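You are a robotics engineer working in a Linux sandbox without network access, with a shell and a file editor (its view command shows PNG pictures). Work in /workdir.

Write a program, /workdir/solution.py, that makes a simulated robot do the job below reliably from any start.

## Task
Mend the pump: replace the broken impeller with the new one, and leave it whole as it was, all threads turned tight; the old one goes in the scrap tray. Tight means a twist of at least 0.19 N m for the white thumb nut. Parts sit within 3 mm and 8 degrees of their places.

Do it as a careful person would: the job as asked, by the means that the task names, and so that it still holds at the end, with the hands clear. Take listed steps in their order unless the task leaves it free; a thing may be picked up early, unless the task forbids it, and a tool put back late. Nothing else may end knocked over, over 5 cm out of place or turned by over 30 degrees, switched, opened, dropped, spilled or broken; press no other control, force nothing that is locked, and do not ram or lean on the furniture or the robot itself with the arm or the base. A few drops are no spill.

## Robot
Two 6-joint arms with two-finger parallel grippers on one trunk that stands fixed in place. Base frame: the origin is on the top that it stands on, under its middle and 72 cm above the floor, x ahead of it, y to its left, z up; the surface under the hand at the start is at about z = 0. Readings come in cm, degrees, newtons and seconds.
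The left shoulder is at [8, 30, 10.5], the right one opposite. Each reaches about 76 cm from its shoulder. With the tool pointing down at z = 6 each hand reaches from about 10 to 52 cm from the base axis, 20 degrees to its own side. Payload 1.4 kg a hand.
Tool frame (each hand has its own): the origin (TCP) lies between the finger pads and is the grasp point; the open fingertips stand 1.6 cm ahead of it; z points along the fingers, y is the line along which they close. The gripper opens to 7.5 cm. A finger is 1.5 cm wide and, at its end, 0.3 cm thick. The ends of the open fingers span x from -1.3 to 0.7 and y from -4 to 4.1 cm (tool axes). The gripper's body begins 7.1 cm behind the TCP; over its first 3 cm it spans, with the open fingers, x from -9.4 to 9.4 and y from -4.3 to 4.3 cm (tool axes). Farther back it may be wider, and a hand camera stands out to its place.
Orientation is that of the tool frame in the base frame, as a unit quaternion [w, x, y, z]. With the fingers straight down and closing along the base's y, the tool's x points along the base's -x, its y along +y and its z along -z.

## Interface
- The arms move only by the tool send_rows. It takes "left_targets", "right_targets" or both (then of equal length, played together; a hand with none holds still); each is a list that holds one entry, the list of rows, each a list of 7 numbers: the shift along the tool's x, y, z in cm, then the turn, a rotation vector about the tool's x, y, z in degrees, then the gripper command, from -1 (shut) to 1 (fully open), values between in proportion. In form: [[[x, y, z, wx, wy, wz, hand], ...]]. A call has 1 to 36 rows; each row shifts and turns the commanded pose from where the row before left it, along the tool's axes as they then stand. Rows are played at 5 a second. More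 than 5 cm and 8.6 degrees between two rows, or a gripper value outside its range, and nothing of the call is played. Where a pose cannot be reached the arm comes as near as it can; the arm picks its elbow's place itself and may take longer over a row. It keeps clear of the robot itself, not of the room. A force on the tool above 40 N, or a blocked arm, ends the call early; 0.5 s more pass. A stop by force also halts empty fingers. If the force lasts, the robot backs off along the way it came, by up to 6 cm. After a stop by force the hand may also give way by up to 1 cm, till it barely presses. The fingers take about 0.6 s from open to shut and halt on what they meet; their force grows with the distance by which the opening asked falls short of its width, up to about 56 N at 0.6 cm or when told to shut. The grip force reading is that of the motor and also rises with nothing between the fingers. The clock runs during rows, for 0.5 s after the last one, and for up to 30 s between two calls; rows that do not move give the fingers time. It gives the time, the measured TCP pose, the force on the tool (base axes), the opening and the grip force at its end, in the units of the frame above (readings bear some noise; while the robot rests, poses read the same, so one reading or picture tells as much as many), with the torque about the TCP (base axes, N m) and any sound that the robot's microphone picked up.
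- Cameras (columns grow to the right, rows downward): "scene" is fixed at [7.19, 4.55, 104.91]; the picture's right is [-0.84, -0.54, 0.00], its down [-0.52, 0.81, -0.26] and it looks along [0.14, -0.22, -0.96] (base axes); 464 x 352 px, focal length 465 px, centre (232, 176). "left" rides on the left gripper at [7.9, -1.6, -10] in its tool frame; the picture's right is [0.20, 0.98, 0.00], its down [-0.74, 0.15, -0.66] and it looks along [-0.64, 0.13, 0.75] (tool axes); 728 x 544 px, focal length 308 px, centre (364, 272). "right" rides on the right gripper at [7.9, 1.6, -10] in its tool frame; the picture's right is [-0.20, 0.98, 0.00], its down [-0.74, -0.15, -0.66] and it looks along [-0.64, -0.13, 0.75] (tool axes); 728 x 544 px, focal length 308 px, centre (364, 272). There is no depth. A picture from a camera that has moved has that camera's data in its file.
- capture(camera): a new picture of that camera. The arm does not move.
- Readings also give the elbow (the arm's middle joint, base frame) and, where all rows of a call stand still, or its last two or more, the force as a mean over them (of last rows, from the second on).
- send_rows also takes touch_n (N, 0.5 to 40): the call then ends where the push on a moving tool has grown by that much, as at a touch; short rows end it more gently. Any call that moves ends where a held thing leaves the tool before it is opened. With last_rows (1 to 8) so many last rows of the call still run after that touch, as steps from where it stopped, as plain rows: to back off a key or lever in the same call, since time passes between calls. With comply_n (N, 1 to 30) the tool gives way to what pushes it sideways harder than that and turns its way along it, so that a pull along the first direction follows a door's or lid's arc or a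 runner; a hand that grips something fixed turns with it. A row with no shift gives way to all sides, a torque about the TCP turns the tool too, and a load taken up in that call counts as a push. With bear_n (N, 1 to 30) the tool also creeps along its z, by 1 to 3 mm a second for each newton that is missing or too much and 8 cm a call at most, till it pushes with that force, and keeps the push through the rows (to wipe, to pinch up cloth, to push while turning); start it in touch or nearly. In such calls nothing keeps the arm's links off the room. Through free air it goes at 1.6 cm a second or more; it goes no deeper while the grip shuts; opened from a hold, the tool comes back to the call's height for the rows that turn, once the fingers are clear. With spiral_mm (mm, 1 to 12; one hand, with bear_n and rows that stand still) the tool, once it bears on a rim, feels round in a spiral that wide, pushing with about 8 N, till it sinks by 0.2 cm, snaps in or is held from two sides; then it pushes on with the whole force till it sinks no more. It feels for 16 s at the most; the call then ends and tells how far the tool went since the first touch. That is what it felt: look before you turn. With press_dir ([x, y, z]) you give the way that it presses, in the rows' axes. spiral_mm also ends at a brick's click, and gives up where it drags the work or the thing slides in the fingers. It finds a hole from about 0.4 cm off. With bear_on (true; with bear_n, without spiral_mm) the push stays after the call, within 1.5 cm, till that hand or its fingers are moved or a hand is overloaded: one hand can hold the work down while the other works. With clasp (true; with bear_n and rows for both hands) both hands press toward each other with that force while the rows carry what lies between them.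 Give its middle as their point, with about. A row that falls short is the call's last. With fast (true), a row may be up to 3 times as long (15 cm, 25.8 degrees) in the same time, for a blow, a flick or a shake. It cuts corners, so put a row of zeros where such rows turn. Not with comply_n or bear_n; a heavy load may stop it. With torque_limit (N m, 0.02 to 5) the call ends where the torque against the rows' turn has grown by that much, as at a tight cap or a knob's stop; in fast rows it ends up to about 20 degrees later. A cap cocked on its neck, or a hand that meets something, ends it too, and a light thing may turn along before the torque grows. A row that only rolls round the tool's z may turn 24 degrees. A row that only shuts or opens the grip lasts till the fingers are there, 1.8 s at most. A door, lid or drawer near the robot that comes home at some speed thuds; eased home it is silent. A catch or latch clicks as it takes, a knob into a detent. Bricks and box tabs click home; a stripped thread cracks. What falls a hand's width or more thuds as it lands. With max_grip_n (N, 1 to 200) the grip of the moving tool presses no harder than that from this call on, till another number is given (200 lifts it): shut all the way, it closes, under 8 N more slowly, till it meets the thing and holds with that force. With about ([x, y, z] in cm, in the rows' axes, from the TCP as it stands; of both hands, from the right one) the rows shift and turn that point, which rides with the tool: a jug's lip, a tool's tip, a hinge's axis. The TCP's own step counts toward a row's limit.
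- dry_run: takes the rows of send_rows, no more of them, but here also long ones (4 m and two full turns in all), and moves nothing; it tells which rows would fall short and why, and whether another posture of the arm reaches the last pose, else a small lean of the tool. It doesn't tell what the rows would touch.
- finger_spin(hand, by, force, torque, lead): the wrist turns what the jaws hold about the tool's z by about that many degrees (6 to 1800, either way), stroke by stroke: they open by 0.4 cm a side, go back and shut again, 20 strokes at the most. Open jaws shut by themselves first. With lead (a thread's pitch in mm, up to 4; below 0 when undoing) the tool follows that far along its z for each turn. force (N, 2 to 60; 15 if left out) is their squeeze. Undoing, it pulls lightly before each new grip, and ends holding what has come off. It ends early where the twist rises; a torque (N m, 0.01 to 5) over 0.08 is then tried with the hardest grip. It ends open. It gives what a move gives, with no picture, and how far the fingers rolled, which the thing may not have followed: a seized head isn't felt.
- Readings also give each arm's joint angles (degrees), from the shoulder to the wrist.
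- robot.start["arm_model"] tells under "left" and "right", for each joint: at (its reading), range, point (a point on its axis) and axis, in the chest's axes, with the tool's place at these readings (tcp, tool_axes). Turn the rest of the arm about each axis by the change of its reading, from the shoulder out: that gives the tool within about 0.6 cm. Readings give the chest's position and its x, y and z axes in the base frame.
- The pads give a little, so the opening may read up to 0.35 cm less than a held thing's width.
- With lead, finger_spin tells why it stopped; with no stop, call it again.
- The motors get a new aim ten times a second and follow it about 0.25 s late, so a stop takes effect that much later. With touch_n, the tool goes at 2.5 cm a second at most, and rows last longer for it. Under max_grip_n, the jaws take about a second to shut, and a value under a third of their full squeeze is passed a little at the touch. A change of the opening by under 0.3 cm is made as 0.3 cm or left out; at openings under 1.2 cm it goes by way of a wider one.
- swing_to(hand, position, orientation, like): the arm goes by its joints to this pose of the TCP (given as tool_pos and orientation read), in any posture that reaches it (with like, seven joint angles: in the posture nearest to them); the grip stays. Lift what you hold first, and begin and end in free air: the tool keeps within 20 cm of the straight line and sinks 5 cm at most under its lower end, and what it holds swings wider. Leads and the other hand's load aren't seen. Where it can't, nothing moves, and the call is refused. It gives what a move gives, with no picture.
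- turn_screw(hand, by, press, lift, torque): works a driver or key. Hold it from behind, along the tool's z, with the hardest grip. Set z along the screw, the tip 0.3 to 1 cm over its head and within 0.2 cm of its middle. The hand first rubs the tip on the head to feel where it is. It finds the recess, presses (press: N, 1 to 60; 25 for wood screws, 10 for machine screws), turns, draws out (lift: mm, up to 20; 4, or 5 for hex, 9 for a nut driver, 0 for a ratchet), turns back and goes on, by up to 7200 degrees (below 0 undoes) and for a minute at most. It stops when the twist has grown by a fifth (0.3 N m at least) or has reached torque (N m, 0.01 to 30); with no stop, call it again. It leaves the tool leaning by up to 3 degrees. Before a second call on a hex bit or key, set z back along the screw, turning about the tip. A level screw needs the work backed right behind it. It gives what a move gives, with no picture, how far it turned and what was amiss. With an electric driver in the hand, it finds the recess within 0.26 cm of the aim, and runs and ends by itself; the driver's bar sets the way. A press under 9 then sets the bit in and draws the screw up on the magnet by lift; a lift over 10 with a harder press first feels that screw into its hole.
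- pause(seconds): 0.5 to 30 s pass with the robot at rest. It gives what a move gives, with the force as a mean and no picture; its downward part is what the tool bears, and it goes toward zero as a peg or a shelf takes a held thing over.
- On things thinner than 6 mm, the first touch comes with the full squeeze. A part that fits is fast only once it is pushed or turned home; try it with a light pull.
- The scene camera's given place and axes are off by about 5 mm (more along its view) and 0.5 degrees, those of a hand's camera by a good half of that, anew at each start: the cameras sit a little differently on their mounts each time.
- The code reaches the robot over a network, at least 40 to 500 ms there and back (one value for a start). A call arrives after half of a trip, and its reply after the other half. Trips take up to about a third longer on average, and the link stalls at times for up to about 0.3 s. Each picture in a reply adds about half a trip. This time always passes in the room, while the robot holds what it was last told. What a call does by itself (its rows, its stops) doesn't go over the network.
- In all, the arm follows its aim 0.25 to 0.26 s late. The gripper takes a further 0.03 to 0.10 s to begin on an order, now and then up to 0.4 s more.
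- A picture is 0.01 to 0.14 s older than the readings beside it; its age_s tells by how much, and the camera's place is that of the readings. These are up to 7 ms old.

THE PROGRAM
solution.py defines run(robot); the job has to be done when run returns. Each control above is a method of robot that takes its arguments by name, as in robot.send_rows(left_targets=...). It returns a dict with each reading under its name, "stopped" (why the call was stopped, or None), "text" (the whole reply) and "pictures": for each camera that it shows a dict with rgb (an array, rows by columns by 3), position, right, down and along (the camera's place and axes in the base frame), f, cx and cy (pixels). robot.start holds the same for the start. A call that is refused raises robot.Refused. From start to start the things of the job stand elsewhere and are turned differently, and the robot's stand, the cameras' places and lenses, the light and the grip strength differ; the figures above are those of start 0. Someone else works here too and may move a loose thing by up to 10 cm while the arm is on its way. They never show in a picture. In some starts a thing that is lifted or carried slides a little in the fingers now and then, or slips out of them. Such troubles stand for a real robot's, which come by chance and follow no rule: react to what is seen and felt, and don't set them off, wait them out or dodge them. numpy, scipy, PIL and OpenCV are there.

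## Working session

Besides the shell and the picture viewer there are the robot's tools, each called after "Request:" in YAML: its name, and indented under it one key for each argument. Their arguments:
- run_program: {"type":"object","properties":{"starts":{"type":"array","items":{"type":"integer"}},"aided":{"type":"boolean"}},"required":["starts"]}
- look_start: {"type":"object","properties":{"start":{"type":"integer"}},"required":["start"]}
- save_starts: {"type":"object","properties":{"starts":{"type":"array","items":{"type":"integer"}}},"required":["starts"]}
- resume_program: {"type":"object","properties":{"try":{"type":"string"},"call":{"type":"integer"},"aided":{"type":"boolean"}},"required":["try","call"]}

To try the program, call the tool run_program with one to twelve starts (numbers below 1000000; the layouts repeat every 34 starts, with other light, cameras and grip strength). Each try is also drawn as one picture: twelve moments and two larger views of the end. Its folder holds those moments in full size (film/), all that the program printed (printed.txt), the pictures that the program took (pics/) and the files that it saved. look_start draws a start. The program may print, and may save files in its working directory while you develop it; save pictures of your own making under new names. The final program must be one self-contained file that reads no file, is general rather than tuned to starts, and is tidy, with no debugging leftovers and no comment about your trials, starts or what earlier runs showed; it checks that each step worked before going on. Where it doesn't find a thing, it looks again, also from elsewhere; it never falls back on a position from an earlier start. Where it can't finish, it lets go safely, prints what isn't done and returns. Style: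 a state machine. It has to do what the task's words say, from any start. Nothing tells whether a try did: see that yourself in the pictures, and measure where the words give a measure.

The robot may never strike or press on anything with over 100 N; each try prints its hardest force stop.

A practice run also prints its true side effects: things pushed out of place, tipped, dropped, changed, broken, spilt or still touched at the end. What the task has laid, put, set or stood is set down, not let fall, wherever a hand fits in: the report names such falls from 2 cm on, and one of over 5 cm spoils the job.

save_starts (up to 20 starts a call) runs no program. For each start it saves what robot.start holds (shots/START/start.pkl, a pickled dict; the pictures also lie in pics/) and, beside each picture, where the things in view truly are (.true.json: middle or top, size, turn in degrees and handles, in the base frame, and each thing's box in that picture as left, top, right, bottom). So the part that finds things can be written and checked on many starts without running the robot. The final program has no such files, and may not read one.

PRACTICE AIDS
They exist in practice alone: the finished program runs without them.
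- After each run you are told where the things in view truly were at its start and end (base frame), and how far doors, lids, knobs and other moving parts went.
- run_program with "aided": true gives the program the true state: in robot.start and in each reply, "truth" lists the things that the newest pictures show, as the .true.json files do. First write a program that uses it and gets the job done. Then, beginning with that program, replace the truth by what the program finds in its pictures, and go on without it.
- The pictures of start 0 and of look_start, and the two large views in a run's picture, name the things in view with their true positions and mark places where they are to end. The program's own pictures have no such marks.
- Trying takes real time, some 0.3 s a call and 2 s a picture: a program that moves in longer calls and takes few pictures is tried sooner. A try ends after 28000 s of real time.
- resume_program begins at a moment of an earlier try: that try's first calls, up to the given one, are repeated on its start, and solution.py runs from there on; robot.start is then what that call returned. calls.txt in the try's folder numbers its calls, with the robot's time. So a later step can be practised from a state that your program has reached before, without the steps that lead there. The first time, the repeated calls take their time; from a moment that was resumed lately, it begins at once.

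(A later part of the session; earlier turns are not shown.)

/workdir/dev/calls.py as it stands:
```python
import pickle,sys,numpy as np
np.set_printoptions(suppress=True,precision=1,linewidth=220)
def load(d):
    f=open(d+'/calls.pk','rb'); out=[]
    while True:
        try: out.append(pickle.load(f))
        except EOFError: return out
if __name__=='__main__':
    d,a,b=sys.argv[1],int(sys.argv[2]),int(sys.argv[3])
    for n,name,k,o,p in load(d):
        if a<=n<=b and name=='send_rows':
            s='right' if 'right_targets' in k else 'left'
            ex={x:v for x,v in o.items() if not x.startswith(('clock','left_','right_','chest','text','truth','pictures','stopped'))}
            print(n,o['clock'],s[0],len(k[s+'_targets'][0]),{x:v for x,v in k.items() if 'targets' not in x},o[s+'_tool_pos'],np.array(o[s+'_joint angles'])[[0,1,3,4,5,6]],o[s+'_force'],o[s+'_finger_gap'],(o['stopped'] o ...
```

```bash
cd /workdir && for d in runs/029_start4* runs/026_start*; do if grep -q holding $d/log.txt; then echo $d; grep "holding\|off by" $d/log.txt | cut -c1-130 | head -9; fi; done 2>/dev/null | head -90; python3 dev/calls.py runs/029_start415 180 197 | cut -c1-230
```

```text
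runs/029_start415
  #139   off by [-1.51 -3.67  2.65 -1.64 -2.14  2.63]
  #157   off by [-1.55 -1.43  3.25 -2.25 -1.8   0.4 ]
  #159 holding (array([ 0.02, -0.81, -0.35,  0.69,  0.12,  0.04]), array([-0.1,  0.2,  1.9]))
  #160 holding (array([-0.05, -1.05, -0.49, -0.46, -0.08, -0.06]), array([ 0.7, -0.6,  3.9]))
  #161 holding (array([-0.1 , -1.16, -0.69, -1.87, -0.23, -0.15]), array([ 0. , -0.5,  4. ]))
  #162 holding (array([-0.18, -1.25, -0.8 , -3.3 , -0.31, -0.08]), array([ 1. , -0.9,  3.8]))
  #163 holding (array([-0.15, -1.42, -1.02, -4.73, -0.37, -0.1 ]), array([ 1.6, -0.6,  5. ]))
  #164 holding (array([-0.12, -1.58, -1.2 , -6.42, -0.41, -0.36]), array([0.5, 0.6, 8.1]))
  #165 holding (array([-0.2 , -1.74, -1.4 , -7.66, -0.36, -0.43]), array([0.1, 0.4, 9.1]))
runs/029_start420
  #173   off by [-0.23 -0.17  0.24  0.35 -0.24  1.25]
  #175 holding (array([ 0.3 , -0.13, -0.04, -0.96,  0.74,  0.09]), array([-0.7,  0.1,  3.8]))
  #176 holding (array([ 0.24, -0.22, -0.05, -2.59,  0.69,  0.14]), array([ 1.1, -1.5,  4.6]))
  #177 holding (array([ 0.18, -0.34, -0.16, -4.06,  0.48,  0.26]), array([-0.1,  0.2,  5.6]))
  #178 holding (array([ 0.08, -0.46, -0.26, -5.49,  0.26,  0.23]), array([ 2.6, -3.4,  5.2]))
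  #179 holding (array([ 0.06, -0.58, -0.44, -6.91,  0.23,  0.16]), array([ 3. , -3.6,  6.9]))
  #180 holding (array([ 0.01, -0.72, -0.7 , -8.42,  0.05,  0.43]), array([ 4.2, -4. ,  7.4]))
  #181 holding (array([ 0.  , -0.95, -0.78, -9.68, -0.12,  0.44]), array([ 4.1, -4.1,  9.2]))
  #182 holding (array([ -0.04,  -1.25,  -1.01, -10.48,  -0.13,   0.55]), array([ 6. , -4.8,  8.4]))
runs/029_start426
  #176   off by [-0.57 -0.82 -0.03 -0.61 -2.2   2.34]
  #178 holding (array([ 0.18,  0.1 , -0.11,  1.78,  0.89,  0.8 ]), array([-0.8,  0.9,  4.4]))
  #179 holding (array([ 0.06,  0.24, -0.2 ,  2.95,  0.66,  1.55]), array([-1.7, -0.1,  7.2]))
  #180 holding (array([ 0.04,  0.32, -0.22,  4.29,  0.73,  2.49]), array([-1. , -6.1,  7.5]))
  #181 holding (array([-0.03,  0.47, -0.39,  5.47,  0.57,  3.33]), array([-0.9, -9.5, 10.4]))
  #182 holding (array([ 0.02,  0.76, -0.51,  6.54,  0.94,  3.93]), array([ -1.6, -12.6,  12.8]))
  #183 holding (array([ 0.02,  0.91, -0.7 ,  7.53,  0.73,  4.54]), array([ -1.8, -14.9,  15.4]))
runs/029_start430
  #179   off by [-0.54 -0.54  0.12  0.03  0.78  2.12]
  #181 holding (array([-0.01,  0.04,  0.04,  1.78,  1.19,  0.43]), array([-0.3,  1.4,  7.3]))
  #182 holding (array([-0.13,  0.18,  0.03,  3.07,  1.37,  1.05]), array([ 0.2, -0.8,  8.5]))
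  #183 holding (array([-0.13,  0.31,  0.05,  4.83,  1.57,  1.97]), array([-0.9, -3.6, 10.7]))
  #184 holding (array([-0.16,  0.44,  0.04,  6.26,  2.21,  2.46]), array([ -2.6, -10.3,  13. ]))
  #185 holding (array([-0.04,  0.73,  0.02,  7.39,  2.73,  2.74]), array([ -5.4, -15.9,  14.3]))
runs/029_start431
  #171   off by [-0.84 -0.67  0.53 -0.99  2.84  4.56]
  #173 holding (array([-0.36, -0.01,  0.01,  1.37, -0.32,  0.54]), array([-0.8,  1. ,  5. ]))
  #174 holding (array([-0.41,  0.06, -0.06,  2.66, -0.41,  0.9 ]), array([-0.8, -2.4,  4.7]))
  #175 holding (array([-0.46,  0.18, -0.27,  4.28, -0.6 ,  1.04]), array([-0.1, -3.9,  5.7]))
  #176 holding (array([-0.49,  0.31, -0.43,  5.81, -0.52,  1.4 ]), array([ 0.3, -5.3,  7.6]))
  #177 holding (array([-0.57,  0.42, -0.55,  7.32, -0.24,  1.62]), array([ 0.5, -7.6,  8. ]))
  #178 holding (array([-0.55,  0.7 , -0.65,  8.33,  0.09,  1.85]), array([-1.7, -8.5,  9.7]))
  #179 holding (array([-0.65,  0.96, -0.89,  9.68, -0.14,  2.02]), array([-0.6, -8.9,  9.7]))
  #180 holding (array([-0.66,  1.05, -1.  , 11.08, -0.15,  2.47]), array([ -0.6, -11.1,  12.2]))
runs/029_start432
  #185   off by [-0.73 -0.25 -0.3  -1.63 -2.18  0.56]
  #187 holding (array([ 0.54, -0.06, -0.16,  1.82,  1.52,  0.9 ]), array([ 0.4, -0.1,  6.4]))
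  #188 holding (array([ 0.5 ,  0.09, -0.25,  3.17,  1.88,  1.69]), array([ 1. , -7.4,  9.6]))
  #189 holding (array([ 0.52,  0.19, -0.28,  4.22,  2.41,  2.23]), array([ -0.1, -10.8,  12.4]))
  #190 holding (array([ 0.63,  0.4 , -0.46,  5.33,  3.07,  2.39]), array([ -1.2, -14.6,  16.6]))
runs/026_start349
  #185   off by [-0.25 -0.11  0.27 -1.39 -0.9  -2.71]
  #187 holding (array([ 0.17,  0.4 , -0.27,  0.74,  0.24, -0.89]), array([-0.7,  0.4,  4.6]))
  #188 holding (array([ 0.09,  0.56, -0.31,  2.5 ,  0.33, -1.15]), array([-0.1, -1.2,  6.4]))
  #189 holding (array([ 0.04,  0.7 , -0.31,  4.26,  0.46, -1.14]), array([-1.6, -3.2,  7.1]))
  #190 holding (array([-0.  ,  0.79, -0.32,  6.12,  0.4 , -1.15]), array([-2.4, -6.2,  9.1]))
  #191 holding (array([-0.09,  0.93, -0.35,  7.91,  0.48, -1.23]), array([ -6.4, -10.9,  10.6]))
  #192 holding (array([-0.13,  1.08, -0.48, 10.27,  0.44, -1.95]), array([ -4.9, -12.8,  12.8]))
  #193 holding (array([-0.06,  1.28, -0.83, 11.79,  0.43, -3.68]), array([-3.6, -6.4, 15.9]))
runs/026_start373
  #152   off by [-1.26 -0.05  1.21 -1.83  0.91  1.52]
  #154 holding (array([-0.01,  0.18, -0.19,  0.71,  0.54,  0.32]), array([-1.5, -0.6,  4.3]))
  #155 holding (array([-0.05,  0.27, -0.26,  2.21,  0.41,  1.02]), array([-0.9, -3. ,  4.8]))
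  #156 holding (array([-0.06,  0.38, -0.37,  3.49,  0.3 ,  1.42]), array([ 0.2, -4. ,  5.1]))
  #157 holding (array([-0.14,  0.52, -0.54,  4.93,  0.2 ,  1.8 ]), array([-0.2, -4. ,  7.5]))
  #158 holding (array([-0.17,  0.67, -0.75,  6.15,  0.17,  2.3 ]), array([-0.2, -2.9,  8.3]))
  #159 holding (array([-0.22,  0.85, -0.97,  7.53,  0.05,  2.85]), array([-0.7, -3.7, 10.2]))
  #160 holding (array([-0.26,  1.08, -1.15,  8.57, -0.08,  3.28]), array([-0.8, -3.7, 12.6]))
  #161 holding (array([-0.29,  1.24, -1.32,  9.86, -0.28,  3.75]), array([-0.6, -3.7, 14.4]))
runs/026_start384
  #170   off by [-0.53 -0.78 -0.22  0.22  1.18  3.56]
  #172 holding (array([-0.41,  0.13, -0.18,  1.02,  0.13,  0.59]), array([-1.1,  0.4,  3.9]))
  #173 holding (array([-0.45,  0.25, -0.19,  2.25,  0.  ,  1.54]), array([-0.9, -4.6,  5.8]))
  #174 holding (array([-0.54,  0.36, -0.19,  3.49, -0.03,  2.43]), array([-1.7, -6.8,  7.1]))
  #175 holding (array([-0.58,  0.47, -0.31,  4.69,  0.03,  3.25]), array([-2.8, -9. ,  9.1]))
  #176 holding (array([-0.63,  0.7 , -0.61,  5.98,  0.21,  3.85]), array([-0.8, -5.7, 13.3]))
runs/026_start404
  #149   off by [-0.37  0.53  0.61 -0.03 -0.21  1.37]
  #151 holding (array([-0.05, -0.33, -0.12, -0.73, -0.  , -0.05]), array([-0.3, -1.3,  4. ]))
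  #152 holding (array([-0.06, -0.42, -0.19, -2.33, -0.1 , -0.01]), array([-1.2, -1.3,  5.5]))
  #153 holding (array([-0.2 , -0.54, -0.33, -3.85, -0.32, -0.05]), array([1.3, 2.4, 4.6]))
  #154 holding (array([-0.21, -0.65, -0.51, -5.15, -0.46,  0.1 ]), array([-1. ,  1.3,  5.7]))
  #155 holding (array([-0.18, -0.76, -0.62, -6.56, -0.47,  0.17]), array([1.4, 5.5, 7.3]))
  #156 holding (array([-0.2 , -0.9 , -0.87, -7.83, -0.62,  0.14]), array([-0.5,  3. ,  7.9]))
  #157 holding (array([-0.24, -1.07, -1.05, -9.21, -0.71,  0.64]), array([1.5, 6.2, 8.3]))
  #158 holding (array([ -0.24,  -1.39,  -1.17, -10.24,  -0.66,   0.87]), array([-0.1,  7.6, 10.5]))
180 511.9 r 6 {} [28.47, -14.92, 12.26] [ 33.3  -5.6 109.9  59.7  89.3   0.5] [-3.7, -2.3, -20.2] 1.55  {"right joints allow a turn about the tool's z of": [120.0, -120.0]}
181 513.2 r 3 {} [28.45, -14.93, 12.34] [ 33.4  -5.7 109.7  59.9  89.3   0.5] [-2.1, -2.6, -19.9] 1.55  {"right joints allow a turn about the tool's z of": [120.0, -120.0]}
182 514.8 r 5 {} [28.44, -14.93, 12.12] [ 33.3  -5.9 110.4  59.1  89.2   0.5] [1.9, 1.2, 2.0] 1.55  {"right joints allow a turn about the tool's z of": [120.0, -120.0]}
183 518.2 l 10 {} [23.03, 12.48, 12.4] [ 46.  -49.8 149.2  24.6  90.4   0.9] [0.3, -1.0, 0.0] 7.48  {"left joints allow a turn about the tool's z of": [130.0, -130.0]}
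184 522.7 l 16 {'fast': True} [23.16, -4.39, 15.67] [ 74.9 -17.2 150.8 -25.3 101.3 -85.4] [-0.8, 0.5, 2.4] 0.0  {"left joints allow a turn about the tool's z of": [30.0, -210.0]}
186 532.1 l 10 {} [25.02, -12.45, 11.85] [ 75.3  10.4 140.5 -46.1 101.6 -85.8] [-1.2, 3.1, 1.4] 0.0  {"left joints allow a turn about the tool's z of": [30.0, -200.0]}
187 534.0 l 6 {} [24.88, -12.28, 10.48] [ 75.5  13.7 142.6 -52.6 101.7 -86. ] [-1.1, -0.4, 3.0] 0.0  {"left joints allow a turn about the tool's z of": [30.0, -200.0]}
188 535.4 l 4 {} [24.72, -12.22, 10.39] [ 75.7  14.8 143.6 -56.3 101.7 -86.2] [1.2, -0.2, 3.3] 0.0  {"left joints allow a turn about the tool's z of": [30.0, -200.0]}
189 536.9 l 4 {} [24.64, -11.95, 10.31] [ 75.7  15.5 144.9 -59.6 101.8 -86.5] [1.4, -0.5, 4.4] 0.0  {"left joints allow a turn about the tool's z of": [30.0, -200.0]}
190 538.3 l 4 {} [24.43, -11.83, 10.23] [ 76.   16.6 145.9 -63.  102.  -86.8] [0.8, -1.1, 6.0] 0.0  {"left joints allow a turn about the tool's z of": [30.0, -200.0]}
191 539.8 l 4 {} [24.34, -11.62, 10.15] [ 76.1  18.  147.  -67.1 102.2 -87.2] [2.4, -2.0, 7.0] 0.0  {"left joints allow a turn about the tool's z of": [30.0, -200.0]}
192 541.2 l 4 {} [24.28, -11.32, 10.05] [ 76.2  19.3 148.  -70.7 102.5 -87.5] [1.0, 0.4, 7.7] 0.0  {"left joints allow a turn about the tool's z of": [30.0, -200.0]}
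193 542.7 l 4 {} [24.23, -10.97, 9.54] [ 76.3  20.9 149.  -73.7 102.9 -87.3] [1.2, 0.4, 9.3] 0.0  {"left joints allow a turn about the tool's z of": [30.0, -200.0]}
194 544.2 l 4 {} [24.1, -10.5, 8.24] [ 76.4  22.3 149.9 -74.9 103.3 -85.4] [2.4, 0.5, 10.6] 0.0  {"left joints allow a turn about the tool's z of": [30.0, -200.0]}
195 546.8 l 10 {} [24.72, -11.32, 8.46] [ 75.4  11.2 141.4 -40.4 101.8 -85.6] [-4.4, 7.1, -9.6] 0.0  {"left joints allow a turn about the tool's z of": [30.0, -200.0]}
196 551.3 l 17 {'fast': True} [23.1, 12.56, 12.71] [ 45.6 -50.1 148.6  25.1  90.1   0. ] [0.5, -1.8, 1.4] 7.45  {"left joints allow a turn about the tool's z of": [130.0, -130.0]}
197 554.0 l 10 {} [29.97, 30.97, 12.12] [ -2.7 -50.1 149.1  26.2  89.2  -1.2] [-0.8, -1.2, -1.7] 7.45  {"left joints allow a turn about the tool's z of": [120.0, -130.0]}
```

```bash
cd /workdir && cat runs/029_start428/printed.txt; grep -n "^==" runs/029_start428/log.txt | tr '\n' ' ' | cut -c1-1500; echo; awk '/slipped/{f=1} f' runs/029_start428/log.txt | head -40 | cut -c1-260
```

```text
take_off_nut: the pump is not where it was
take_off_nut: the thumb nut 3 slipped out of the fingers
screw_on_nut: the thumb nut 3 does not stand still and upright
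screw_on_nut: the thumb nut 3 does not stand still and upright
screw_on_nut: the thumb nut 3 does not stand still and upright
screw_on_nut: the thumb nut 3 does not stand still and upright
screw_on_nut: the thumb nut 3 does not stand still and upright
screw_on_nut: the thumb nut 3 does not stand still and upright
screw_on_nut: the thumb nut 3 does not stand still and upright
Stopped at screw_on_nut. Not done: thumb nut 3.
1:== survey #0 t=0.0 36:== get_ready #13 t=20.9 41:== put_in_order #24 t=51.8 42:== fetch_spare #24 t=51.8 57:== take_off_nut #57 t=121.7 62:== back_off #65 t=142.3 63:== survey #67 t=150.2 73:== get_ready #68 t=150.2 77:== put_in_order #74 t=171.3 78:== take_off_nut #74 t=171.3 103:== take_off_nut #108 t=277.9 127:== take_off_nut #141 t=389.6 148:== back_off #169 t=494.2 149:== put_in_order #170 t=495.3 153:== take_off_nut #173 t=501.5 154:== take_off_cover #173 t=501.5 165:== take_off_cap #189 t=536.5 177:== scrap_old_impeller #206 t=569.0 192:== fit_new_impeller #223 t=601.3 227:== fit_cap #283 t=739.8 260:== fit_cover #317 t=790.1 285:== screw_on_nut #344 t=835.2 335:== screw_on_nut #413 t=995.8 378:== screw_on_nut #473 t=1143.5 445:== back_off #521 t=1249.4 446:== put_in_order #523 t=1253.7 447:== screw_on_nut #523 t=1253.7 513:== back_off #571 t=1359.0 514:== put_in_order #573 t=1363.2 515:== screw_on_nut #573 t=1363.2 589:== back_off #627 t=1485.1 590:== put_in_order #629 t=1489.3 591:== screw_on_nut #629 t=1489.3 661:== back_off #680 t=1604.0 662:== put_in_order #682 t=1608.2 663:== screw_on_nut #682 t=1608.2 733:== back_off #733 t=1721.1 734:== put_in_order #735 t=1725.2 735:== screw_on_nut #735 t=1725.2 801:== back_off #783 t=1827.8 802:== put_in_order #785 t=1831.9 803:== screw_on_nut #785 t=1831.9 873:== give_up #836 t=1940.7 

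take_off_nut: the thumb nut 3 slipped out of the fingers
== back_off #169 t=494.2
== put_in_order #170 t=495.3
  #173   made out [(0.62, 0.18, 180, array([ 31.7, -24.3])), (0.62, 0.18, 180, array([ 31.7, -24.3])), (0.66, 0.33, 0, array([ 31.7, -24.4])), (0.66, 0.33, 0, array([ 31.7, -24.4])), (0.45, 0.5, 38, array([22.8, -8.3])), (0.44, 0.5, 38, array([22.8, -8.2]))]
  #173   warmth (0.08, 0.82)
  #173 see search 0.77 n=78 (31.73 -24.27 1.36 | -0.0 -0.0 -1.3) | nut[31.9,-23.8,0.8]y-92t180
== take_off_nut #173 t=501.5
== take_off_cover #173 t=501.5
  #176 see pump 0.82 n=220 (24.14 -5.58 -0.03 | -0.2 0.1 -167.8) | body[24.0,-5.6,5.2]y-169t0 cover[24.3,-6.7,10.0]y-168t0 cap[24.0,-5.6,10.3]y-169t0
  #178 see pump 0.82 n=200 (24.14 -5.59 -0.01 | -0.1 0.0 -168.0) | body[24.0,-5.6,5.2]y-169t0 cover[24.3,-6.7,10.0]y-168t0 cap[24.0,-5.6,10.3]y-169t0
  #180 t=516.8 shut (24.08 -5.57 9.39 | -0.1 0.2 53.7) lag=[0.15 0.06 0.07] F=[ 0.5  0.7 -0.5] Tz=0.0 gap=3.34   | body[24.0,-5.6,5.2]y-169t0 cover[24.2,-6.7,10.0]y-169t0 cap[24.0,-5.6,10.3]y-169t0
  #181 t=518.5 drawn (24.09 -5.48 9.96 | 0.0 0.2 53.9) lag=[-0.04 -0.08  0.12] F=[-0.8 -0.7 -1.5] Tz=-0.02 gap=3.34   | body[24.0,-5.6,5.2]y-169t0 cover[24.3,-6.6,10.6]y-169t0 cap[24.0,-5.6,10.3]y-169t0
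  #183 see load 0.88 n=153 (24.18 -5.48 12.78 | 0.2 -0.2 -167.9) | body[24.0,-5.6,5.2]y-169t0 cover[24.3,-6.6,14.9]y-169t0 bro[24.1,-5.6,8.0]y-168t0
  #183   firm (0.71, 0.7, array([-0.01, -0.  ,  0.03, -0.12,  0.02,  0.01]))
  #185 see load 0.84 n=154 (38.90 -35.64 4.06 | -0.4 0.1 129.0) | cover[38.0,-36.2,6.5]y128t1
  #185   firm (0.68, 0.69, array([-0.  ,  0.01,  0.04,  0.05,  0.05,  0.03]))
  #187 t=533.8 touch (38.68 -35.66 1.15 | -0.3 0.5 -9.4) lag=[0. 0. 0.] F=[1.8 0.8 2.5] Tz=0.0 gap=3.34 stopped in row 15 (right hand): the force on the tool changed by as mu  | cover[37.9,-36.2,2.1]y128t1
  #189 see cover 0.92 n=182 (38.71 -35.71 -0.32 | -0.6 0.4 129.0) | cover[37.9,-36.2,2.1]y128t0
== take_off_cap #189 t=536.5
  #192 see pump 0.90 n=204 (24.10 -5.68 0.10 | 0.0 0.3 -167.8) | body[24.0,-5.6,5.2]y-169t0 cap[24.0,-5.6,10.3]y-169t0 bro[24.1,-5.6,8.0]y-168t0
  #194 see pump 0.90 n=195 (24.15 -5.74 0.08 | 0.0 0.2 -168.0) | body[24.0,-5.6,5.2]y-169t0 cap[24.0,-5.6,10.3]y-169t0 bro[24.1,-5.6,8.0]y-168t0
  #197 t=552.4 shut (24.17 -5.72 10.01 | 0.2 -0.2 53.5) lag=[-0.05 -0.01 -0.12] F=[-0.7 -1.2  3. ] Tz=0.06 gap=1.58   | body[24.0,-5.6,5.2]y-169t0 cap[24.0,-5.6,10.3]y-169t0 bro[24.1,-5.6,8.0]y-168t0
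  #198 t=554.3 drawn (24.19 -5.65 10.53 | 0.3 -0.3 53.7) lag=[-0.04 -0.07  0.17] F=[-0.2 -0.5 -2.7] Tz=0.01 gap=1.58  {'heard': 'pop'} | body[24.0,-5.6,5.2]y-169t0 cap[24.1,-5.6,10.7]y-169t0 bro[24.1,-5.6,8.0]y-168t0
  #200 see load 0.71 n=35 (24.20 -5.62 12.91 | 0.6 -0.3 -167.9) | body[24.0,-5.6,5.2]y-169t0 cap[24.1,-5.5,13.6]y-169t1 bro[24.1,-5.6,8.0]y-168t0
  #200   firm (0.56, 0.59, array([-0.09, -0.02,  0.  , -0.  ,  0.01,  0.  ]))
  #202 see load 0.82 n=34 (38.91 3.21 2.35 | -0.5 -0.1 -136.2) | cap[39.0,3.3,2.7]y-137t1
  #202   firm (0.67, 0.7, array([-0.08, -0.19,  0.16,  0.  ,  0.01, -0.  ]))
  #204 t=566.5 touch (39.24 3.74 0.55 | 0.4 -0.6 85.1) lag=[0. 0. 0.] F=[-2.7 -2.6 -0.9] Tz=-0.03 gap=1.58 stopped in row 13 (right hand): the force on the tool changed by as mu  | cap[39.3,3.6,0.8]y-137t0
  #206   warmth (2.24, 0.9)
  #206 see cap 0.85 n=55 (39.21 3.75 0.26 | 0.0 -0.0 -136.4) | cap[39.3,3.6,0.8]y-137t0
== scrap_old_impeller #206 t=569.0
  #209 see pump 0.94 n=211 (24.05 -5.67 0.10 | -0.0 0.3 -167.7) | body[24.0,-5.6,5.2]y-169t0 bro[24.1,-5.6,8.0]y-168t0
  #211 see pump 0.85 n=192 (24.00 -5.68 0.08 | 0.0 0.2 -167.7) | body[24.0,-5.6,5.2]y-169t0 bro[24.1,-5.6,8.0]y-168t0
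  #214 t=582.7 shut (24.00 -5.71 8.21 | 0.2 0.0 53.5) lag=[0.08 0.06 0.09] F=[2.  3.2 3.3] Tz=0.06 gap=1.68   | body[24.0,-5.6,5.2]y-169t0 bro[24.1,-5.6,8.0]y-168t0
  #215 t=584.4 drawn (24.10 -5.75 8.66 | 0.3 0.0 53.4) lag=[-0.13  0.05  0.24] F=[-0.8 -1.7 -1.5] Tz=-0.04 gap=1.68   | body[24.0,-5.6,5.2]y-169t0 bro[24.0,-5.6,8.4]y-167t0
  #217 see load 0.57 n=69 (24.15 -5.55 12.77 | 0.3 -0.3 -167.4) | body[24.0,-5.6,5.2]y-169t0 bro[24.1,-5.5,14.3]y-167t0
  #217   firm (0.46, 0.51, array([ 0.03,  0.06, -0.15, -0.06, -0.03, -0.  ]))
  #219 see load 0.70 n=70 (21.89 -33.54 2.69 | -0.2 0.4 -173.9) | bro[22.0,-33.4,4.5]y-174t1 tray[21.9,-34.5,1.3]y-96t0
  #219   firm (0.52, 0.53, array([ 0.  ,  0.05, -0.1 ,  0.03,  0.02, -0.  ]))
  #219 scrap tray (0.81, 0.75, array([[  0.09,  -1.  ,   0.  ,  22.  ],
```

```bash
cd /workdir && sed -n 1,253p src/e_bench.py
```

```text
# ---------------------------------------------------------------- the bench

class Part:
    """A loose part: its looks, how it is gripped and fitted, and where it is."""

    def __init__(self, name, outline, seat, radius, height, width, hold, entry, inside, period, yaws=(0,), tilts=(), warmth=0):
        self.name, self.outline = name, outline
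        self.seat = seat      # its pose in the pump
        self.radius, self.height = radius, height
        self.width = width    # of the piece that the fingers grip
        self.hold = hold      # the height of the fingertips over its foot
        self.entry = entry    # how far over its seat it meets its stud or shaft,
        self.inside = inside  # and under which height it counts as on it
        self.period = period  # the turn after which it fits again
        self.yaws = yaws      # the turns at which it looks different
        self.tilts = tilts    # those at which it may come to rest after a fall
        self.warmth = warmth  # by how much its colour is warmer or colder than the table's, at the least
        self.small = radius < 2
        self.leeway = (1, 1, 0.05, 0.3, 0.3, 10) if self.small else (1, 1, 0.3, 1.5, 1.5, 5)  # for fits on a floor
        self.fitted = True
        self.missed = False   # the fingers or the camera did not find it there
        self.proud = 0.0      # how far it was seen to stand over its seat
        self.undone = 0.0     # how far a nut is turned off its seat
        self.berth = None     # the spot on the table that is kept free for it
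        self.place = None     # its pose while it lies on the bench
        self.lost = False     # it is not at that place, and has to be looked for
        self.fallen = False   # it may lie there any way up
        self.gripped = None   # its pose in the tool's axes as it was gripped,
        self.held = None      # and as it was last seen there
        self.misjudged = 0.0  # how much higher it sits in the fingers than pictures show

    @property
    def spot(self):
        return apply(self.place, self.outline.middle)[:2]

    @property
    def standing(self):
        return tilt_of(self.place) < 30

    def lowest(self, place):
        return float(min(apply(place, self.outline.points)[:, 2].min(), place[2, 3]))

    def attitudes(self, tilt):
        """The poses in which it lies on a floor at this tilt, with its middle over the origin."""
        yaws = range(0, 360, 20) if 0 < tilt < 180 else yaw_of(self.place) + np.array(self.yaws)
        places = [turn @ pose(turn=(0, tilt, 0)) @ pose(-self.outline.middle) for turn in turned(yaws)]
        return [shifted(place, (0, 0, -self.lowest(place))) for place in places]

    def grasp(self, yaw, lift=0.0):
        """The tool pose at which it is gripped where it stands, or this far over that."""
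        return self.place @ gripping(0, 0, self.hold + lift, yaw - yaw_of(self.place))


class Tray:
    """A square tray, known by its colour."""

    FLOOR = 0.4

    def __init__(self, name, height, coloured):
        self.name, self.height, self.coloured = name, height, coloured
        self.place = None

    def find(self, view):
        """Look in a picture for a square of the tray's colour with bare table round it; whether it was found."""
        def cells(xs, ys):
            return np.stack(np.meshgrid(np.arange(*xs, 0.5), np.arange(*ys, 0.5), [0.7 * self.height]), -1)[:, :, 0]

        spots = cells((-2, 55), (-64, 64))
        red, blue = view.hues(spots).transpose(2, 0, 1)
        own = self.coloured(red, blue) & (np.linalg.norm(spots - view.eye, axis=2) < 1.8 * view.eye[2])
        evidence = np.where(own, 1.0, -1.0 * (red - blue > 0.4))
        matches = []
        for turn in turned(range(0, 90, 5)):
            beyond = outside_box(turn, cells((-12, 12.5), (-12, 12.5)), 7, 7)
            match = cv2.filter2D(evidence, -1, np.where(beyond < 0, 1.0, -1.0 * (beyond < 1.5))) / (beyond < 0).sum()
            matches.append((match.max(), shifted(turn, spots.reshape(-1, 3)[match.argmax()] * (1, 1, 0))))
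        score, place = max(matches, key=lambda match: match[0])
        share = own[outside_box(place, spots, 7, 7) < 0].mean()
        log(self.name, (round(float(score), 2), round(float(share), 2), place))
        found = score > 0.58 and share > 0.38
        if found:
            self.place = place
        return found

    def holds(self, part):
        """Whether the part lies flat in the tray."""
        return outside_box(self.place, (*part.spot, 0), 4.5, 4.5) < 0 and tilt_of(part.place) < 10


def is_red(red, blue):
    return (red > 0.28) & (red + blue > 0.2)


def is_blue(red, blue):
    return (blue > 0) & (blue - red > 0.13) & (red < -0.08)


class Bench:
    """What stands on the table, and the room that it leaves for a hand."""

    def __init__(self):
        self.pump = self.leaflet = self.shelf = None
        self.scrap = Tray("scrap tray", 2.5, is_red)
        self.spares = Tray("spares tray", 1.2, is_blue)
        self.nuts = [Part(f"thumb nut {k + 1}", nut_outline(), upright(*stud, NUT_SEAT), radius=1.3, height=1.5,
                          width=2.4, hold=0.3, entry=0.8, inside=0.7, period=30, tilts=(38, 90, 180), warmth=-0.3)
                     for k, stud in enumerate(STUDS)]
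        self.cover = Part("cover", cover_outline(), upright(0, 0, COVER_SEAT), radius=6.4, height=4.2,
                          width=3.4, hold=1.3, entry=1.4, inside=1.1, period=360, yaws=range(-60, 60, 5))
        self.cap = Part("cap", cap_outline(), upright(0, 0, CAP_SEAT), radius=0.9, height=1.5,
                        width=1.6, hold=0.3, entry=0.8, inside=0.5, period=360, tilts=(90, 180), warmth=0.5)
        self.old, self.new = (Part(name, impeller_outline(vanes), upright(0, 0, IMPELLER_SEAT), radius=2.9, height=3.0,
                                   width=1.65, hold=1.6, entry=3.8, inside=3.5, period=60, yaws=yaws)
                              for name, vanes, yaws in (("old impeller", (), (0,)),
                                                        ("new impeller", range(30, 360, 60), range(-30, 30, 10))))
        self.new.fitted = False
        self.parts = [*self.nuts, self.cover, self.cap, self.old, self.new]

    # ---- looks

    def pump_outline(self):
        shape = body_outline(not self.cover.fitted)
        for part in self.parts:
            if part.fitted:
                shape.join(part.outline, part.seat, edges=part is self.cover or part in self.nuts)
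        return shape

    def find_pump(self, view):
        """Look for the pump in a picture of the whole table; whether it was found."""
        fits = view.hunt(self.pump_outline(), grid((12, 44), (-32, 32), 8), 8, turned(range(0, 360, 10)),
                         (1, 1, 0.5, 0.7, 0.7, 4), 12)
        log("scene pump", [(round(fit.score, 2), f6(fit.place)) for fit in fits[:1]])
        expected = bool(fits) and self.pump is not None and norm((fits[0].place - self.pump)[:2, 3]) < 12
        found = bool(fits) and fits[0].score > (0.38 if expected else 0.55)
        if found:
            self.pump = upright(*fits[0].place[:2, 3], 0, yaw_of(fits[0].place))
        return found

    def find_leaflet(self, view):
        """Look for the leaflet that stands behind the pump; whether it was found."""
        spots = [] if self.pump is None else grid((38, 62), self.pump[1, 3] + np.array([-9, 9]), 6)
        fits = view.hunt(leaflet_outline(), spots, 6, turned(range(-24, 25, 3)), (1, 1, 0.3, 0.5, 0.5, 3), 8)
        log("scene leaflet", [(round(fit.score, 2), f6(fit.place)) for fit in fits[:1]])
        found = bool(fits) and fits[0].score > 0.5
        if found:
            self.leaflet = upright(*fits[0].place[:2, 3], 0, yaw_of(fits[0].place))
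        return found

    def is_part(self, view, part, fit):
        """Whether a fit is a good one of this part, rather than of another or of the table's grain."""
        middle = apply(fit.place, part.outline.middle)
        places = [(p, self.pump @ p.seat if p.fitted else p.place) for p in self.parts if p is not part and not p.lost]
        if any(place is not None and norm(apply(place, p.outline.middle) - middle) < 1.5 for p, place in places):
            return False
        if fit.score < 0.55 or fit.count < 0.3 * len(part.outline.points) or view.filled(part.outline, fit.place) > 0.8:
            return False
        table = np.array([s for s in grid((2, 50), (-56, 56), 4) if self.elbow_room(s[:2]) > 0.5])
        table = table[view.shows(table)]
        if not part.warmth or len(table) < 3:
            return True
        inner = middle + [(*polar(0.5 * part.radius, angle), 0) for angle in range(0, 360, 20)]
        own, wood = np.median(view.hues(inner) @ (1, -1)), np.percentile(view.hues(table) @ (1, -1), 75)
        log("  warmth", (round(float(own), 2), round(float(wood), 2)))
        return (own - wood) / part.warmth > 1

    # ---- room

    def place_shelf(self):
        """A shelf overhangs the table to the left of the job's things; work out its near corner from them."""
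        marks = ((self.leaflet, (-22.6, 36.5)), (self.spares.place, (0.7, 9.5)), (self.scrap.place, (1.5, 63.5)))
        if self.spares.place is not None or self.scrap.place is not None:
            corners = [place[:2, 3] + step for place, step in marks if place is not None]
            self.shelf = np.array([*np.mean(corners, 0), 33.0])

    def shelf_room(self, spheres):
        return float((np.linalg.norm(np.maximum(self.shelf - spheres[:, :3], 0), axis=1) - spheres[:, 3]).min())

    def headroom(self, tool):
        """How far the hand's body stays from the table, the pump, the leaflet, the mast and the arms' feet."""
        points = apply(tool, HAND)
        pump = self.pump[:2, 3]
        towers = [((0, 0), 2.2, 100), ((0, 0), 5, 8), ((6, -30), 7.5, 14), ((6, 30), 7.5, 14),
                  (pump, 2.0, 12.1), (pump, 6.8, 10), (pump, 8.8, 7.5), (pump, 999, 0)]
        x, y, z = apply(inv(self.leaflet), points).T
        leaflet = np.maximum(0.47 * z - 0.88 * x, np.abs(y) - 21) - 0.5
        return float(min(clear_of(towers, points).min(), leaflet.min()))

    def snags(self, points, ignore, gap):
        """How many of these points come nearer than gap to anything that stands on the table."""
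        solids = self.pump_outline().solid(0, -5, 1.3, 6, 8).solids
        towers = [(apply(self.pump, (x, y, 0))[:2], radius, top) for x, y, radius, _, top in solids] + [((0, 0), 5, 8)]
        for part in self.parts:
            if part is not ignore and part.place is not None:
                towers += [(part.spot, part.radius, part.place[2, 3] + 1.3), (part.spot, part.width / 2, part.height)]
        close = clear_of(towers, points) < gap
        close |= (outside_box(self.pump, points, 8.4, 6.67) < gap) & (points[:, 2] < 0.75 + gap)
        for tray in (self.scrap, self.spares):
            close |= (np.abs(outside_box(tray.place, points, 6.8, 6.8)) < 0.5 + gap) & (points[:, 2] < tray.height + gap)
        return int(close.sum())

    def elbow_room(self, spot, ignore=None):
        """How far a spot on the table lies from everything that stands there or is to lie there."""
        boxes = [(self.leaflet @ pose((10, 0, 0)), 11, 22), (self.pump, 8.5, 7.5), (self.scrap.place, 7, 7),
                 (self.spares.place, 7, 7), (pose((6, -30, 0)), 6, 11), (pose((6, 30, 0)), 6, 11)]
        gaps = [norm(spot) - 6] + [outside_box(place, (*spot, 0), *halves) for place, *halves in boxes]
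        for part in self.parts:
            taken = part.berth if part.place is None else part.spot
            if taken is not None and part is not ignore:
                gaps.append(norm(spot - taken) - part.radius)
        return float(min(gaps))

    def floor(self, spot):
        """The height of what a part lies on at this spot."""
        point = (*spot[:2], 0)
        in_pump = apply(inv(self.pump), point)[:2]
        if min(norm(in_pump - stud) for stud in STUDS) < 0.6:
            return NUT_SEAT + 0.6
        if norm(in_pump) < 4:
            return NUT_SEAT if self.cover.fitted else IMPELLER_SEAT + 0.7 * (self.old.fitted or self.new.fitted)
        if any(outside_box(tray.place, point, 6.7, 6.7) < 0 for tray in (self.scrap, self.spares)):
            return Tray.FLOOR
        return 0.75 if outside_box(self.pump, point, 8.4, 6.67) < 0 else 0.0

    def passing_height(self, spot):
        """The height at which fingertips, or the foot of what they hold, pass over a spot."""
        return float(np.interp(norm(spot - self.pump[:2, 3]), (13, 19), (self.ceiling, 6.0)))

    @property
    def ceiling(self):
        return 13.5 if self.cover.fitted else 13.0


def clear_of(towers, points):
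    """How far each point lies from the nearest of these upright cylinders (foot, radius, top)."""
    return np.min([np.maximum(np.linalg.norm(points[:, :2] - foot, axis=1) - radius, points[:, 2] - top)
                   for foot, radius, top in towers], 0)


def apart(spheres, others):
    return float((cdist(spheres[:, :3], others[:, :3]) - spheres[:, 3:] - others[:, 3]).min(initial=99))


def outside_box(place, points, half_x, half_y):
    beyond = np.abs(apply(inv(place), points))[..., :2] - (half_x, half_y)
    return np.linalg.norm(np.maximum(beyond, 0), axis=-1) + np.minimum(beyond.max(-1), 0)


def levelled(place, height):
    """The upright pose with the same turn and the same point at this height."""
    x, y, z = apply(place, (0, 0, height))
    return upright(x, y, z - height, yaw_of(place))
```

```bash
cd /workdir && sed -n '140,148p;378,412p' runs/029_start428/log.txt | cut -c1-250; python3 dev/calls.py runs/029_start428 473 483 | cut -c1-200
```

```text
  #161 see pump 0.71 n=275 (23.93 -5.42 0.09 | 0.2 0.3 -167.4) | body[24.0,-5.6,5.2]y-168t0 cover[24.3,-6.7,10.0]y-168t0
  #162 t=474.8 stroke (19.02 -3.86 9.44 | -0.1 -0.7 162.8) lag=[-0.24  0.04  0.  ] F=[-1.2 -2.7  0.3] Tz=-0.06 gap=2.38   | nut[18.9,-3.9,9.8]y16t0
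  #163 t=476.2 pull (18.99 -3.86 9.51 | -0.3 -0.6 163.8) lag=[-0.23  0.05  0.37] F=[ -2.   -5.  -10.2] Tz=-0.03 gap=2.38   | nut[18.9,-3.9,9.8]y17t0
  #165 t=484.3 stroke (18.93 -3.79 9.50 | 0.1 -0.0 162.9) lag=[-0.16 -0.04  0.01] F=[-1.2 -2.9  0. ] Tz=-0.03 gap=2.38   | nut[18.9,-3.9,9.9]y-146t0
  #166 t=485.8 pull (18.87 -3.82 9.82 | 0.1 0.1 163.7) lag=[-0.11 -0.    0.13] F=[-1.  -1.8 -0.7] Tz=0.0 gap=2.38   | nut[18.8,-3.9,10.2]y-145t1
  #167 t=487.1 pull (18.86 -3.82 10.12 | 0.1 0.1 163.7) lag=[-0.11  0.    0.07] F=[-1.  -1.3 -2.2] Tz=-0.01 gap=2.38   | nut[18.9,-3.9,10.5]y-145t1
  #169 t=494.2 dropped (35.79 -30.90 6.19 | -0.3 0.5 -1.4) lag=[0. 0. 0.] F=[-1.6  0.7  0.3] Tz=0.04 gap=0.0 stopped in row 19 (right hand): the held thing left the tool; the comm  | 
take_off_nut: the thumb nut 3 slipped out of the fingers
== back_off #169 t=494.2
== screw_on_nut #473 t=1143.5
  #473 retrieve (np.float64(-47.43766702148609), -38, 0, -71.90851673145959, 42, 103, array([ 36., -31.]))
  #476   warmth (0.27, 0.82)
  #476   made out [(0.57, 0.08, 180, array([ 31.9, -23.9])), (0.47, 0.57, 38, array([ 32.1, -24.1])), (0.44, 0.52, 38, array([ 31.9, -24.3])), (0.56, 1.2, 0, array([ 31.8, -23.9]))]
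  #476   warmth (0.27, 0.82)
  #476 see thumb nut 3 0.73 n=78 (31.87 -23.94 1.38 | 0.0 0.0 -124.4) | nut[31.9,-23.8,0.8]y-92t180
  #478   warmth (0.13, 0.84)
  #478   made out [(0.65, 0.33, 0, array([ 31.6, -23.8])), (0.59, 0.29, 180, array([ 31.6, -23.8])), (0.38, 0.39, 38, array([ 30.9, -24.1]))]
  #478   warmth (0.13, 0.84)
  #478 see thumb nut 3 0.82 n=57 (31.62 -23.84 -0.59 | -0.0 0.0 -44.6) | nut[31.9,-23.8,0.8]y-92t180
  #482   made out [(0.56, 0.09, 180, array([ 31.8, -23.9])), (0.56, 0.85, 0, array([ 31.7, -23.9])), (0.46, 0.66, 38, array([ 32.1, -23.7])), (0.38, 0.81, 38, array([ 31.9, -24.3])), (0.38, 0.81, 38, array([ 31.7, -23.5]))]
  #482   warmth (0.26, 0.87)
  #482 see thumb nut 3 0.68 n=78 (31.82 -23.92 1.37 | -0.0 -0.0 -44.6) | nut[31.9,-23.8,0.8]y-92t180
  #482 retrieve (np.float64(-46.76228323609428), -38, 0, -71.90851673145959, 42, 103, array([ 36., -31.]))
  #484 trim [ 0.4  -0.79  0.15  0.62  0.08  3.  ]
  #485   warmth (0.2, 0.81)
  #485   made out [(0.61, 0.14, 0, array([ 31.8, -24. ])), (0.53, 0.17, 180, array([ 31.8, -24.1])), (0.44, 1.13, 38, array([ 32.1, -24.5])), (0.4, 1.13, 38, array([ 31.9, -24.5]))]
  #485   warmth (0.2, 0.81)
  #485 see thumb nut 3 0.81 n=59 (31.81 -24.04 -0.62 | -0.0 0.0 -120.2) | nut[31.9,-23.8,0.8]y-92t180
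  #488   made out [(0.5, 0.11, 180, array([ 31.8, -23.9])), (0.47, 0.13, 38, array([ 32.5, -23.8])), (0.54, 1.09, 0, array([ 31.7, -23.9]))]
  #488   warmth (0.33, 0.83)
  #488 see thumb nut 3 0.63 n=78 (31.79 -23.85 1.42 | 0.0 -0.0 -120.2) | nut[31.9,-23.8,0.8]y-92t180
  #488 retrieve (np.float64(-66.59530472210609), -38, 0, -71.90851673145959, 42, 103, array([ 36., -31.]))
  #491   warmth (0.25, 0.75)
  #491   made out [(0.61, 0.11, 180, array([ 31.9, -23.9])), (0.51, 0.09, 38, array([ 31.9, -24.5])), (0.63, 1.2, 0, array([ 31.9, -23.8])), (0.41, 0.46, 38, array([ 32.1, -24. ]))]
  #491   warmth (0.25, 0.75)
  #491 see thumb nut 3 0.82 n=78 (31.86 -23.86 1.30 | 0.0 0.0 172.4) | nut[31.9,-23.8,0.8]y-92t180
  #493   warmth (0.01, 0.85)
  #493   made out [(0.7, 0.4, 0, array([ 31.6, -23.8])), (0.53, 0.38, 180, array([ 31.6, -23.8])), (0.36, 0.41, 38, array([ 30.9, -24.1]))]
  #493   warmth (0.01, 0.85)
  #493 see thumb nut 3 0.88 n=57 (31.64 -23.79 -0.58 | -0.0 0.0 112.0) | nut[31.9,-23.8,0.8]y-92t180
  #497   made out [(0.55, 0.11, 180, array([ 31.8, -24. ])), (0.46, 0.1, 38, array([ 32.5, -23.9])), (0.54, 1.2, 0, array([ 31.7, -24. ])), (0.37, 0.57, 38, array([ 32. , -23.8]))]
  #497   warmth (0.32, 0.85)
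  #497 see thumb nut 3 0.74 n=78 (31.82 -23.99 1.42 | -0.0 -0.0 112.0) | nut[31.9,-23.8,0.8]y-92t180
  #497 retrieve (np.float64(-66.89174578318367), -38, 0, -71.90851673145959, 42, 103, array([ 36., -31.]))
474 1148.0 r 1 {} [28.27, -1.94, 13.1] [ 52.3  13.9  86.8  64.   87.4 -16.4] [-2.3, -4.3, -1.6] 4.97  {"right joints allow a turn about the tool's z of": [140.0, -100.0]}
475 1152.5 r 19 {'fast': True} [32.21, -23.66, 5.6] [ 14.6  -0.7 120.1  52.5 103.8  55.9] [-0.2, -0.2, 2.6] 4.97  {"right joints allow a turn about the tool's z of": [60.0, -190.0]}
477 1156.8 r 14 {} [32.73, -24.2, 2.5] [-5.3 37.8 93.8 78.9 68.6 31.8] [-0.6, -0.8, 1.3] 4.97  {"right joints allow a turn about the tool's z of": [80.0, -150.0]}
479 1160.2 r 10 {} [32.17, -23.59, 5.54] [ 14.4  -0.4 119.9  52.7 103.4  55.8] [2.5, 0.5, 0.8] 4.97  {"right joints allow a turn about the tool's z of": [60.0, -190.0]}
480 1161.2 r 1 {} [32.24, -23.64, 5.47] [ 14.4  -0.5 120.1  52.4 103.6  55.9] [3.0, 1.2, 0.5] 4.97  {"right joints allow a turn about the tool's z of": [60.0, -190.0]}
481 1164.5 r 13 {'fast': True} [32.26, -23.84, 5.48] [ 14.6  -2.9 122.9  44.7  91.3  -3.2] [-0.7, 0.0, 1.7] 4.97  {"right joints allow a turn about the tool's z of": [130.0, -120.0]}
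483 1168.3 r 1 {} [32.24, -23.84, 5.46] [ 14.6  -2.9 123.   44.7  91.3  -3.2] [-0.4, -0.1, 1.5] 4.97  {"right joints allow a turn about the tool's z of": [130.0, -120.0]}
```

```bash
cd /workdir && for s in 414 419 420 422 423 426 427 430 431 432; do echo "--- $s: $(grep '^==' runs/029_start$s/log.txt | tail -1)"; cat runs/029_start$s/printed.txt | cut -c1-250; done; for s in 422 431; do n=$(grep -n "out of reach" runs/029_start$s/log.txt | tail -1 | cut -d: -f1); sed -n "$((n-8)),$((n+6))p" runs/029_start$s/log.txt | cut -c1-220; done
```

```text
--- 414: == stand_clear #479 t=1088.5
The pump is mended.
--- 419: == stand_clear #453 t=1232.4
The pump is mended.
--- 420: == stand_clear #485 t=1130.8
The pump is mended.
--- 422: == stand_clear #491 t=1125.5
screw_on_nut: the right arm was stopped: right hand out of reach, approached as far as the arm can
The pump is mended.
--- 423: == stand_clear #494 t=1230.0
take_off_nut: the pump is not where it was
fit_cap: the cap is not where it was
The pump is mended.
--- 426: == stand_clear #484 t=1276.9
The pump is mended.
--- 427: == stand_clear #457 t=1173.0
The pump is mended.
--- 430: == stand_clear #517 t=1233.4
The pump is mended.
--- 431: == stand_clear #509 t=1287.2
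screw_on_nut: the right arm was stopped: right hand out of reach, approached as far as the arm can
The pump is mended.
--- 432: == stand_clear #503 t=1354.9
fetch_spare: the new impeller slipped out of the fingers
take_off_nut: the fingers did not get thumb nut 1
The pump is mended.
  #381 t=842.1 press (20.61 -3.94 9.89 | -3.0 0.4 119.9) lag=[ 0.14  0.04 -0.19] F=[0.2 1.6 7.9] Tz=0.03 gap=2.35   | nut[20.2,-3.9,10.1]y-79t2
  #381 height 0.74
  #382 t=858.9 press (20.71 -3.85 9.42 | 0.1 1.6 117.3) lag=[-0.   -0.11 -0.32] F=[-1.3  0.6  5.4] Tz=0.03 gap=2.35  {'the right tool went since the first touch': [0.06, 0.1, -0.43]} | nut[20.2,-3.7,9.8]y-80t0
  #382 height 0.29
  #383 t=861.8 started (20.40 -3.53 9.34 | 4.6 1.6 -1.5) lag=[-0.13 -0.07 -0.42] F=[-2.8  0.6 10. ] Tz=0.1 gap=2.37   | nut[20.2,-3.7,9.8]y162t0
  #384 t=863.6 pull (20.45 -3.55 9.53 | 4.4 1.7 -2.6) lag=[-0.22 -0.08  0.23] F=[ -2.7  -1.1 -10.1] Tz=0.05 gap=2.37   | nut[20.2,-3.7,9.9]y161t0
  #387 see pump 0.57 n=260 (24.79 -6.63 0.00 | 0.5 0.8 -64.6) | body[24.7,-6.7,5.2]y-64t0 new[24.7,-6.7,8.0]y-124t0 cover[25.6,-6.3,10.0]y-65t0 cap[24.7,-6.7,10.3]y-60t0
  #389 t=877.3 stroke (19.97 -3.12 9.28 | 3.4 1.7 -41.0) lag=[ 0.43 -0.62 -0.01] F=[-4.4  1.6  0.8] Tz=0.1 gap=2.32   | nut[20.2,-3.7,9.8]y-27t0
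screw_on_nut: the right arm was stopped: right hand out of reach, approached as far as the arm can
== back_off #390 t=878.8
== put_in_order #392 t=882.5
== screw_on_nut #392 t=882.5
  #394 trim [-0.78  1.39  0.11 -0.41 -0.85 -0.35]
  #395 see pump 0.75 n=279 (24.98 -6.43 0.01 | 0.9 -0.3 -64.2) | body[24.7,-6.7,5.2]y-64t0 new[24.7,-6.7,8.0]y-124t0 cover[25.6,-6.3,10.0]y-65t0 cap[24.7,-6.7,10.3]y-60t0
  #399 see pump 0.62 n=221 (24.89 -6.52 0.06 | 0.7 0.4 -64.7) | body[24.7,-6.7,5.2]y-64t0 new[24.7,-6.7,8.0]y-124t0 cover[25.6,-6.3,10.0]y-65t0 cap[24.7,-6.7,10.3]y-60t0
  #405 see pump 0.54 n=246 (21.90 -10.16 0.09 | 0.3 -0.2 -38.3) | body[21.6,-10.1,5.2]y-38t0 new[21.5,-10.0,8.0]y-98t0 cover[22.2,-9.3,10.0]y-39t0 cap[21.6,-10.1,10.3]y-50t0
  #407 t=1002.1 stroke (16.22 -9.12 9.37 | 1.3 1.1 -34.2) lag=[ 0.3  -0.4  -0.01] F=[-1.5 -1.4  0.1] Tz=0.03 gap=2.41   | nut[16.2,-9.3,9.8]y52t0
  #409 t=1010.3 stroke (16.19 -9.14 9.28 | 1.4 1.2 -34.0) lag=[ 0.34 -0.37  0.03] F=[-2.4  0.9  0.3] Tz=0.07 gap=2.32   | nut[16.2,-9.4,9.7]y-140t0
  #411 t=1018.7 stroke (16.10 -9.12 9.24 | 1.2 1.5 -34.3) lag=[ 0.42 -0.4   0.03] F=[-2.6 -0.8 -0.2] Tz=0.09 gap=2.41   | nut[16.2,-9.4,9.7]y29t0
  #413 t=1027.3 stroke (16.07 -9.12 9.15 | 1.5 1.5 -34.4) lag=[ 0.46 -0.39  0.06] F=[-3.4  1.1  0.8] Tz=0.05 gap=2.35   | nut[16.1,-9.4,9.6]y-166t0
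  #415 see pump 0.57 n=251 (21.70 -10.16 0.09 | 0.7 0.4 -38.0) | body[21.5,-10.1,5.2]y-38t0 new[21.5,-10.1,8.0]y-97t0 cover[22.2,-9.4,10.0]y-38t0 cap[21.5,-10.1,10.3]y-49t0
  #417 t=1039.6 stroke (16.01 -9.14 9.11 | 1.7 1.6 -34.3) lag=[ 0.41 -0.47  0.02] F=[-3.1 -1.2  0.4] Tz=0.03 gap=2.35   | nut[16.1,-9.4,9.5]y5t0
  #419 t=1048.1 stroke (16.03 -9.18 9.11 | 1.6 1.4 -33.7) lag=[ 0.39 -0.42 -0.02] F=[-2.7  1.3  5.1] Tz=0.11 gap=2.41   | nut[16.1,-9.5,9.5]y179t0
screw_on_nut: the right arm was stopped: right hand out of reach, approached as far as the arm can
== back_off #420 t=1050.1
== put_in_order #422 t=1054.3
== screw_on_nut #422 t=1054.3
  #424 trim [-0.68  0.84  0.05 -0.42 -0.51 -0.69]
  #425 see pump 0.69 n=259 (21.78 -10.11 0.13 | 0.7 0.1 -38.5) | body[21.5,-10.2,5.2]y-37t0 new[21.4,-10.1,8.0]y-97t0 cover[22.1,-9.4,10.0]y-38t0 cap[21.5,-10.2,10.3]y-49t0
  #429 see pump 0.61 n=252 (21.37 -9.78 0.10 | 1.9 1.6 -38.5) | body[21.5,-10.2,5.2]y-37t0 new[21.4,-10.1,8.0]y-97t0 cover[22.1,-9.4,10.0]y-38t0 cap[21.5,-10.2,10.3]y-49t0
```

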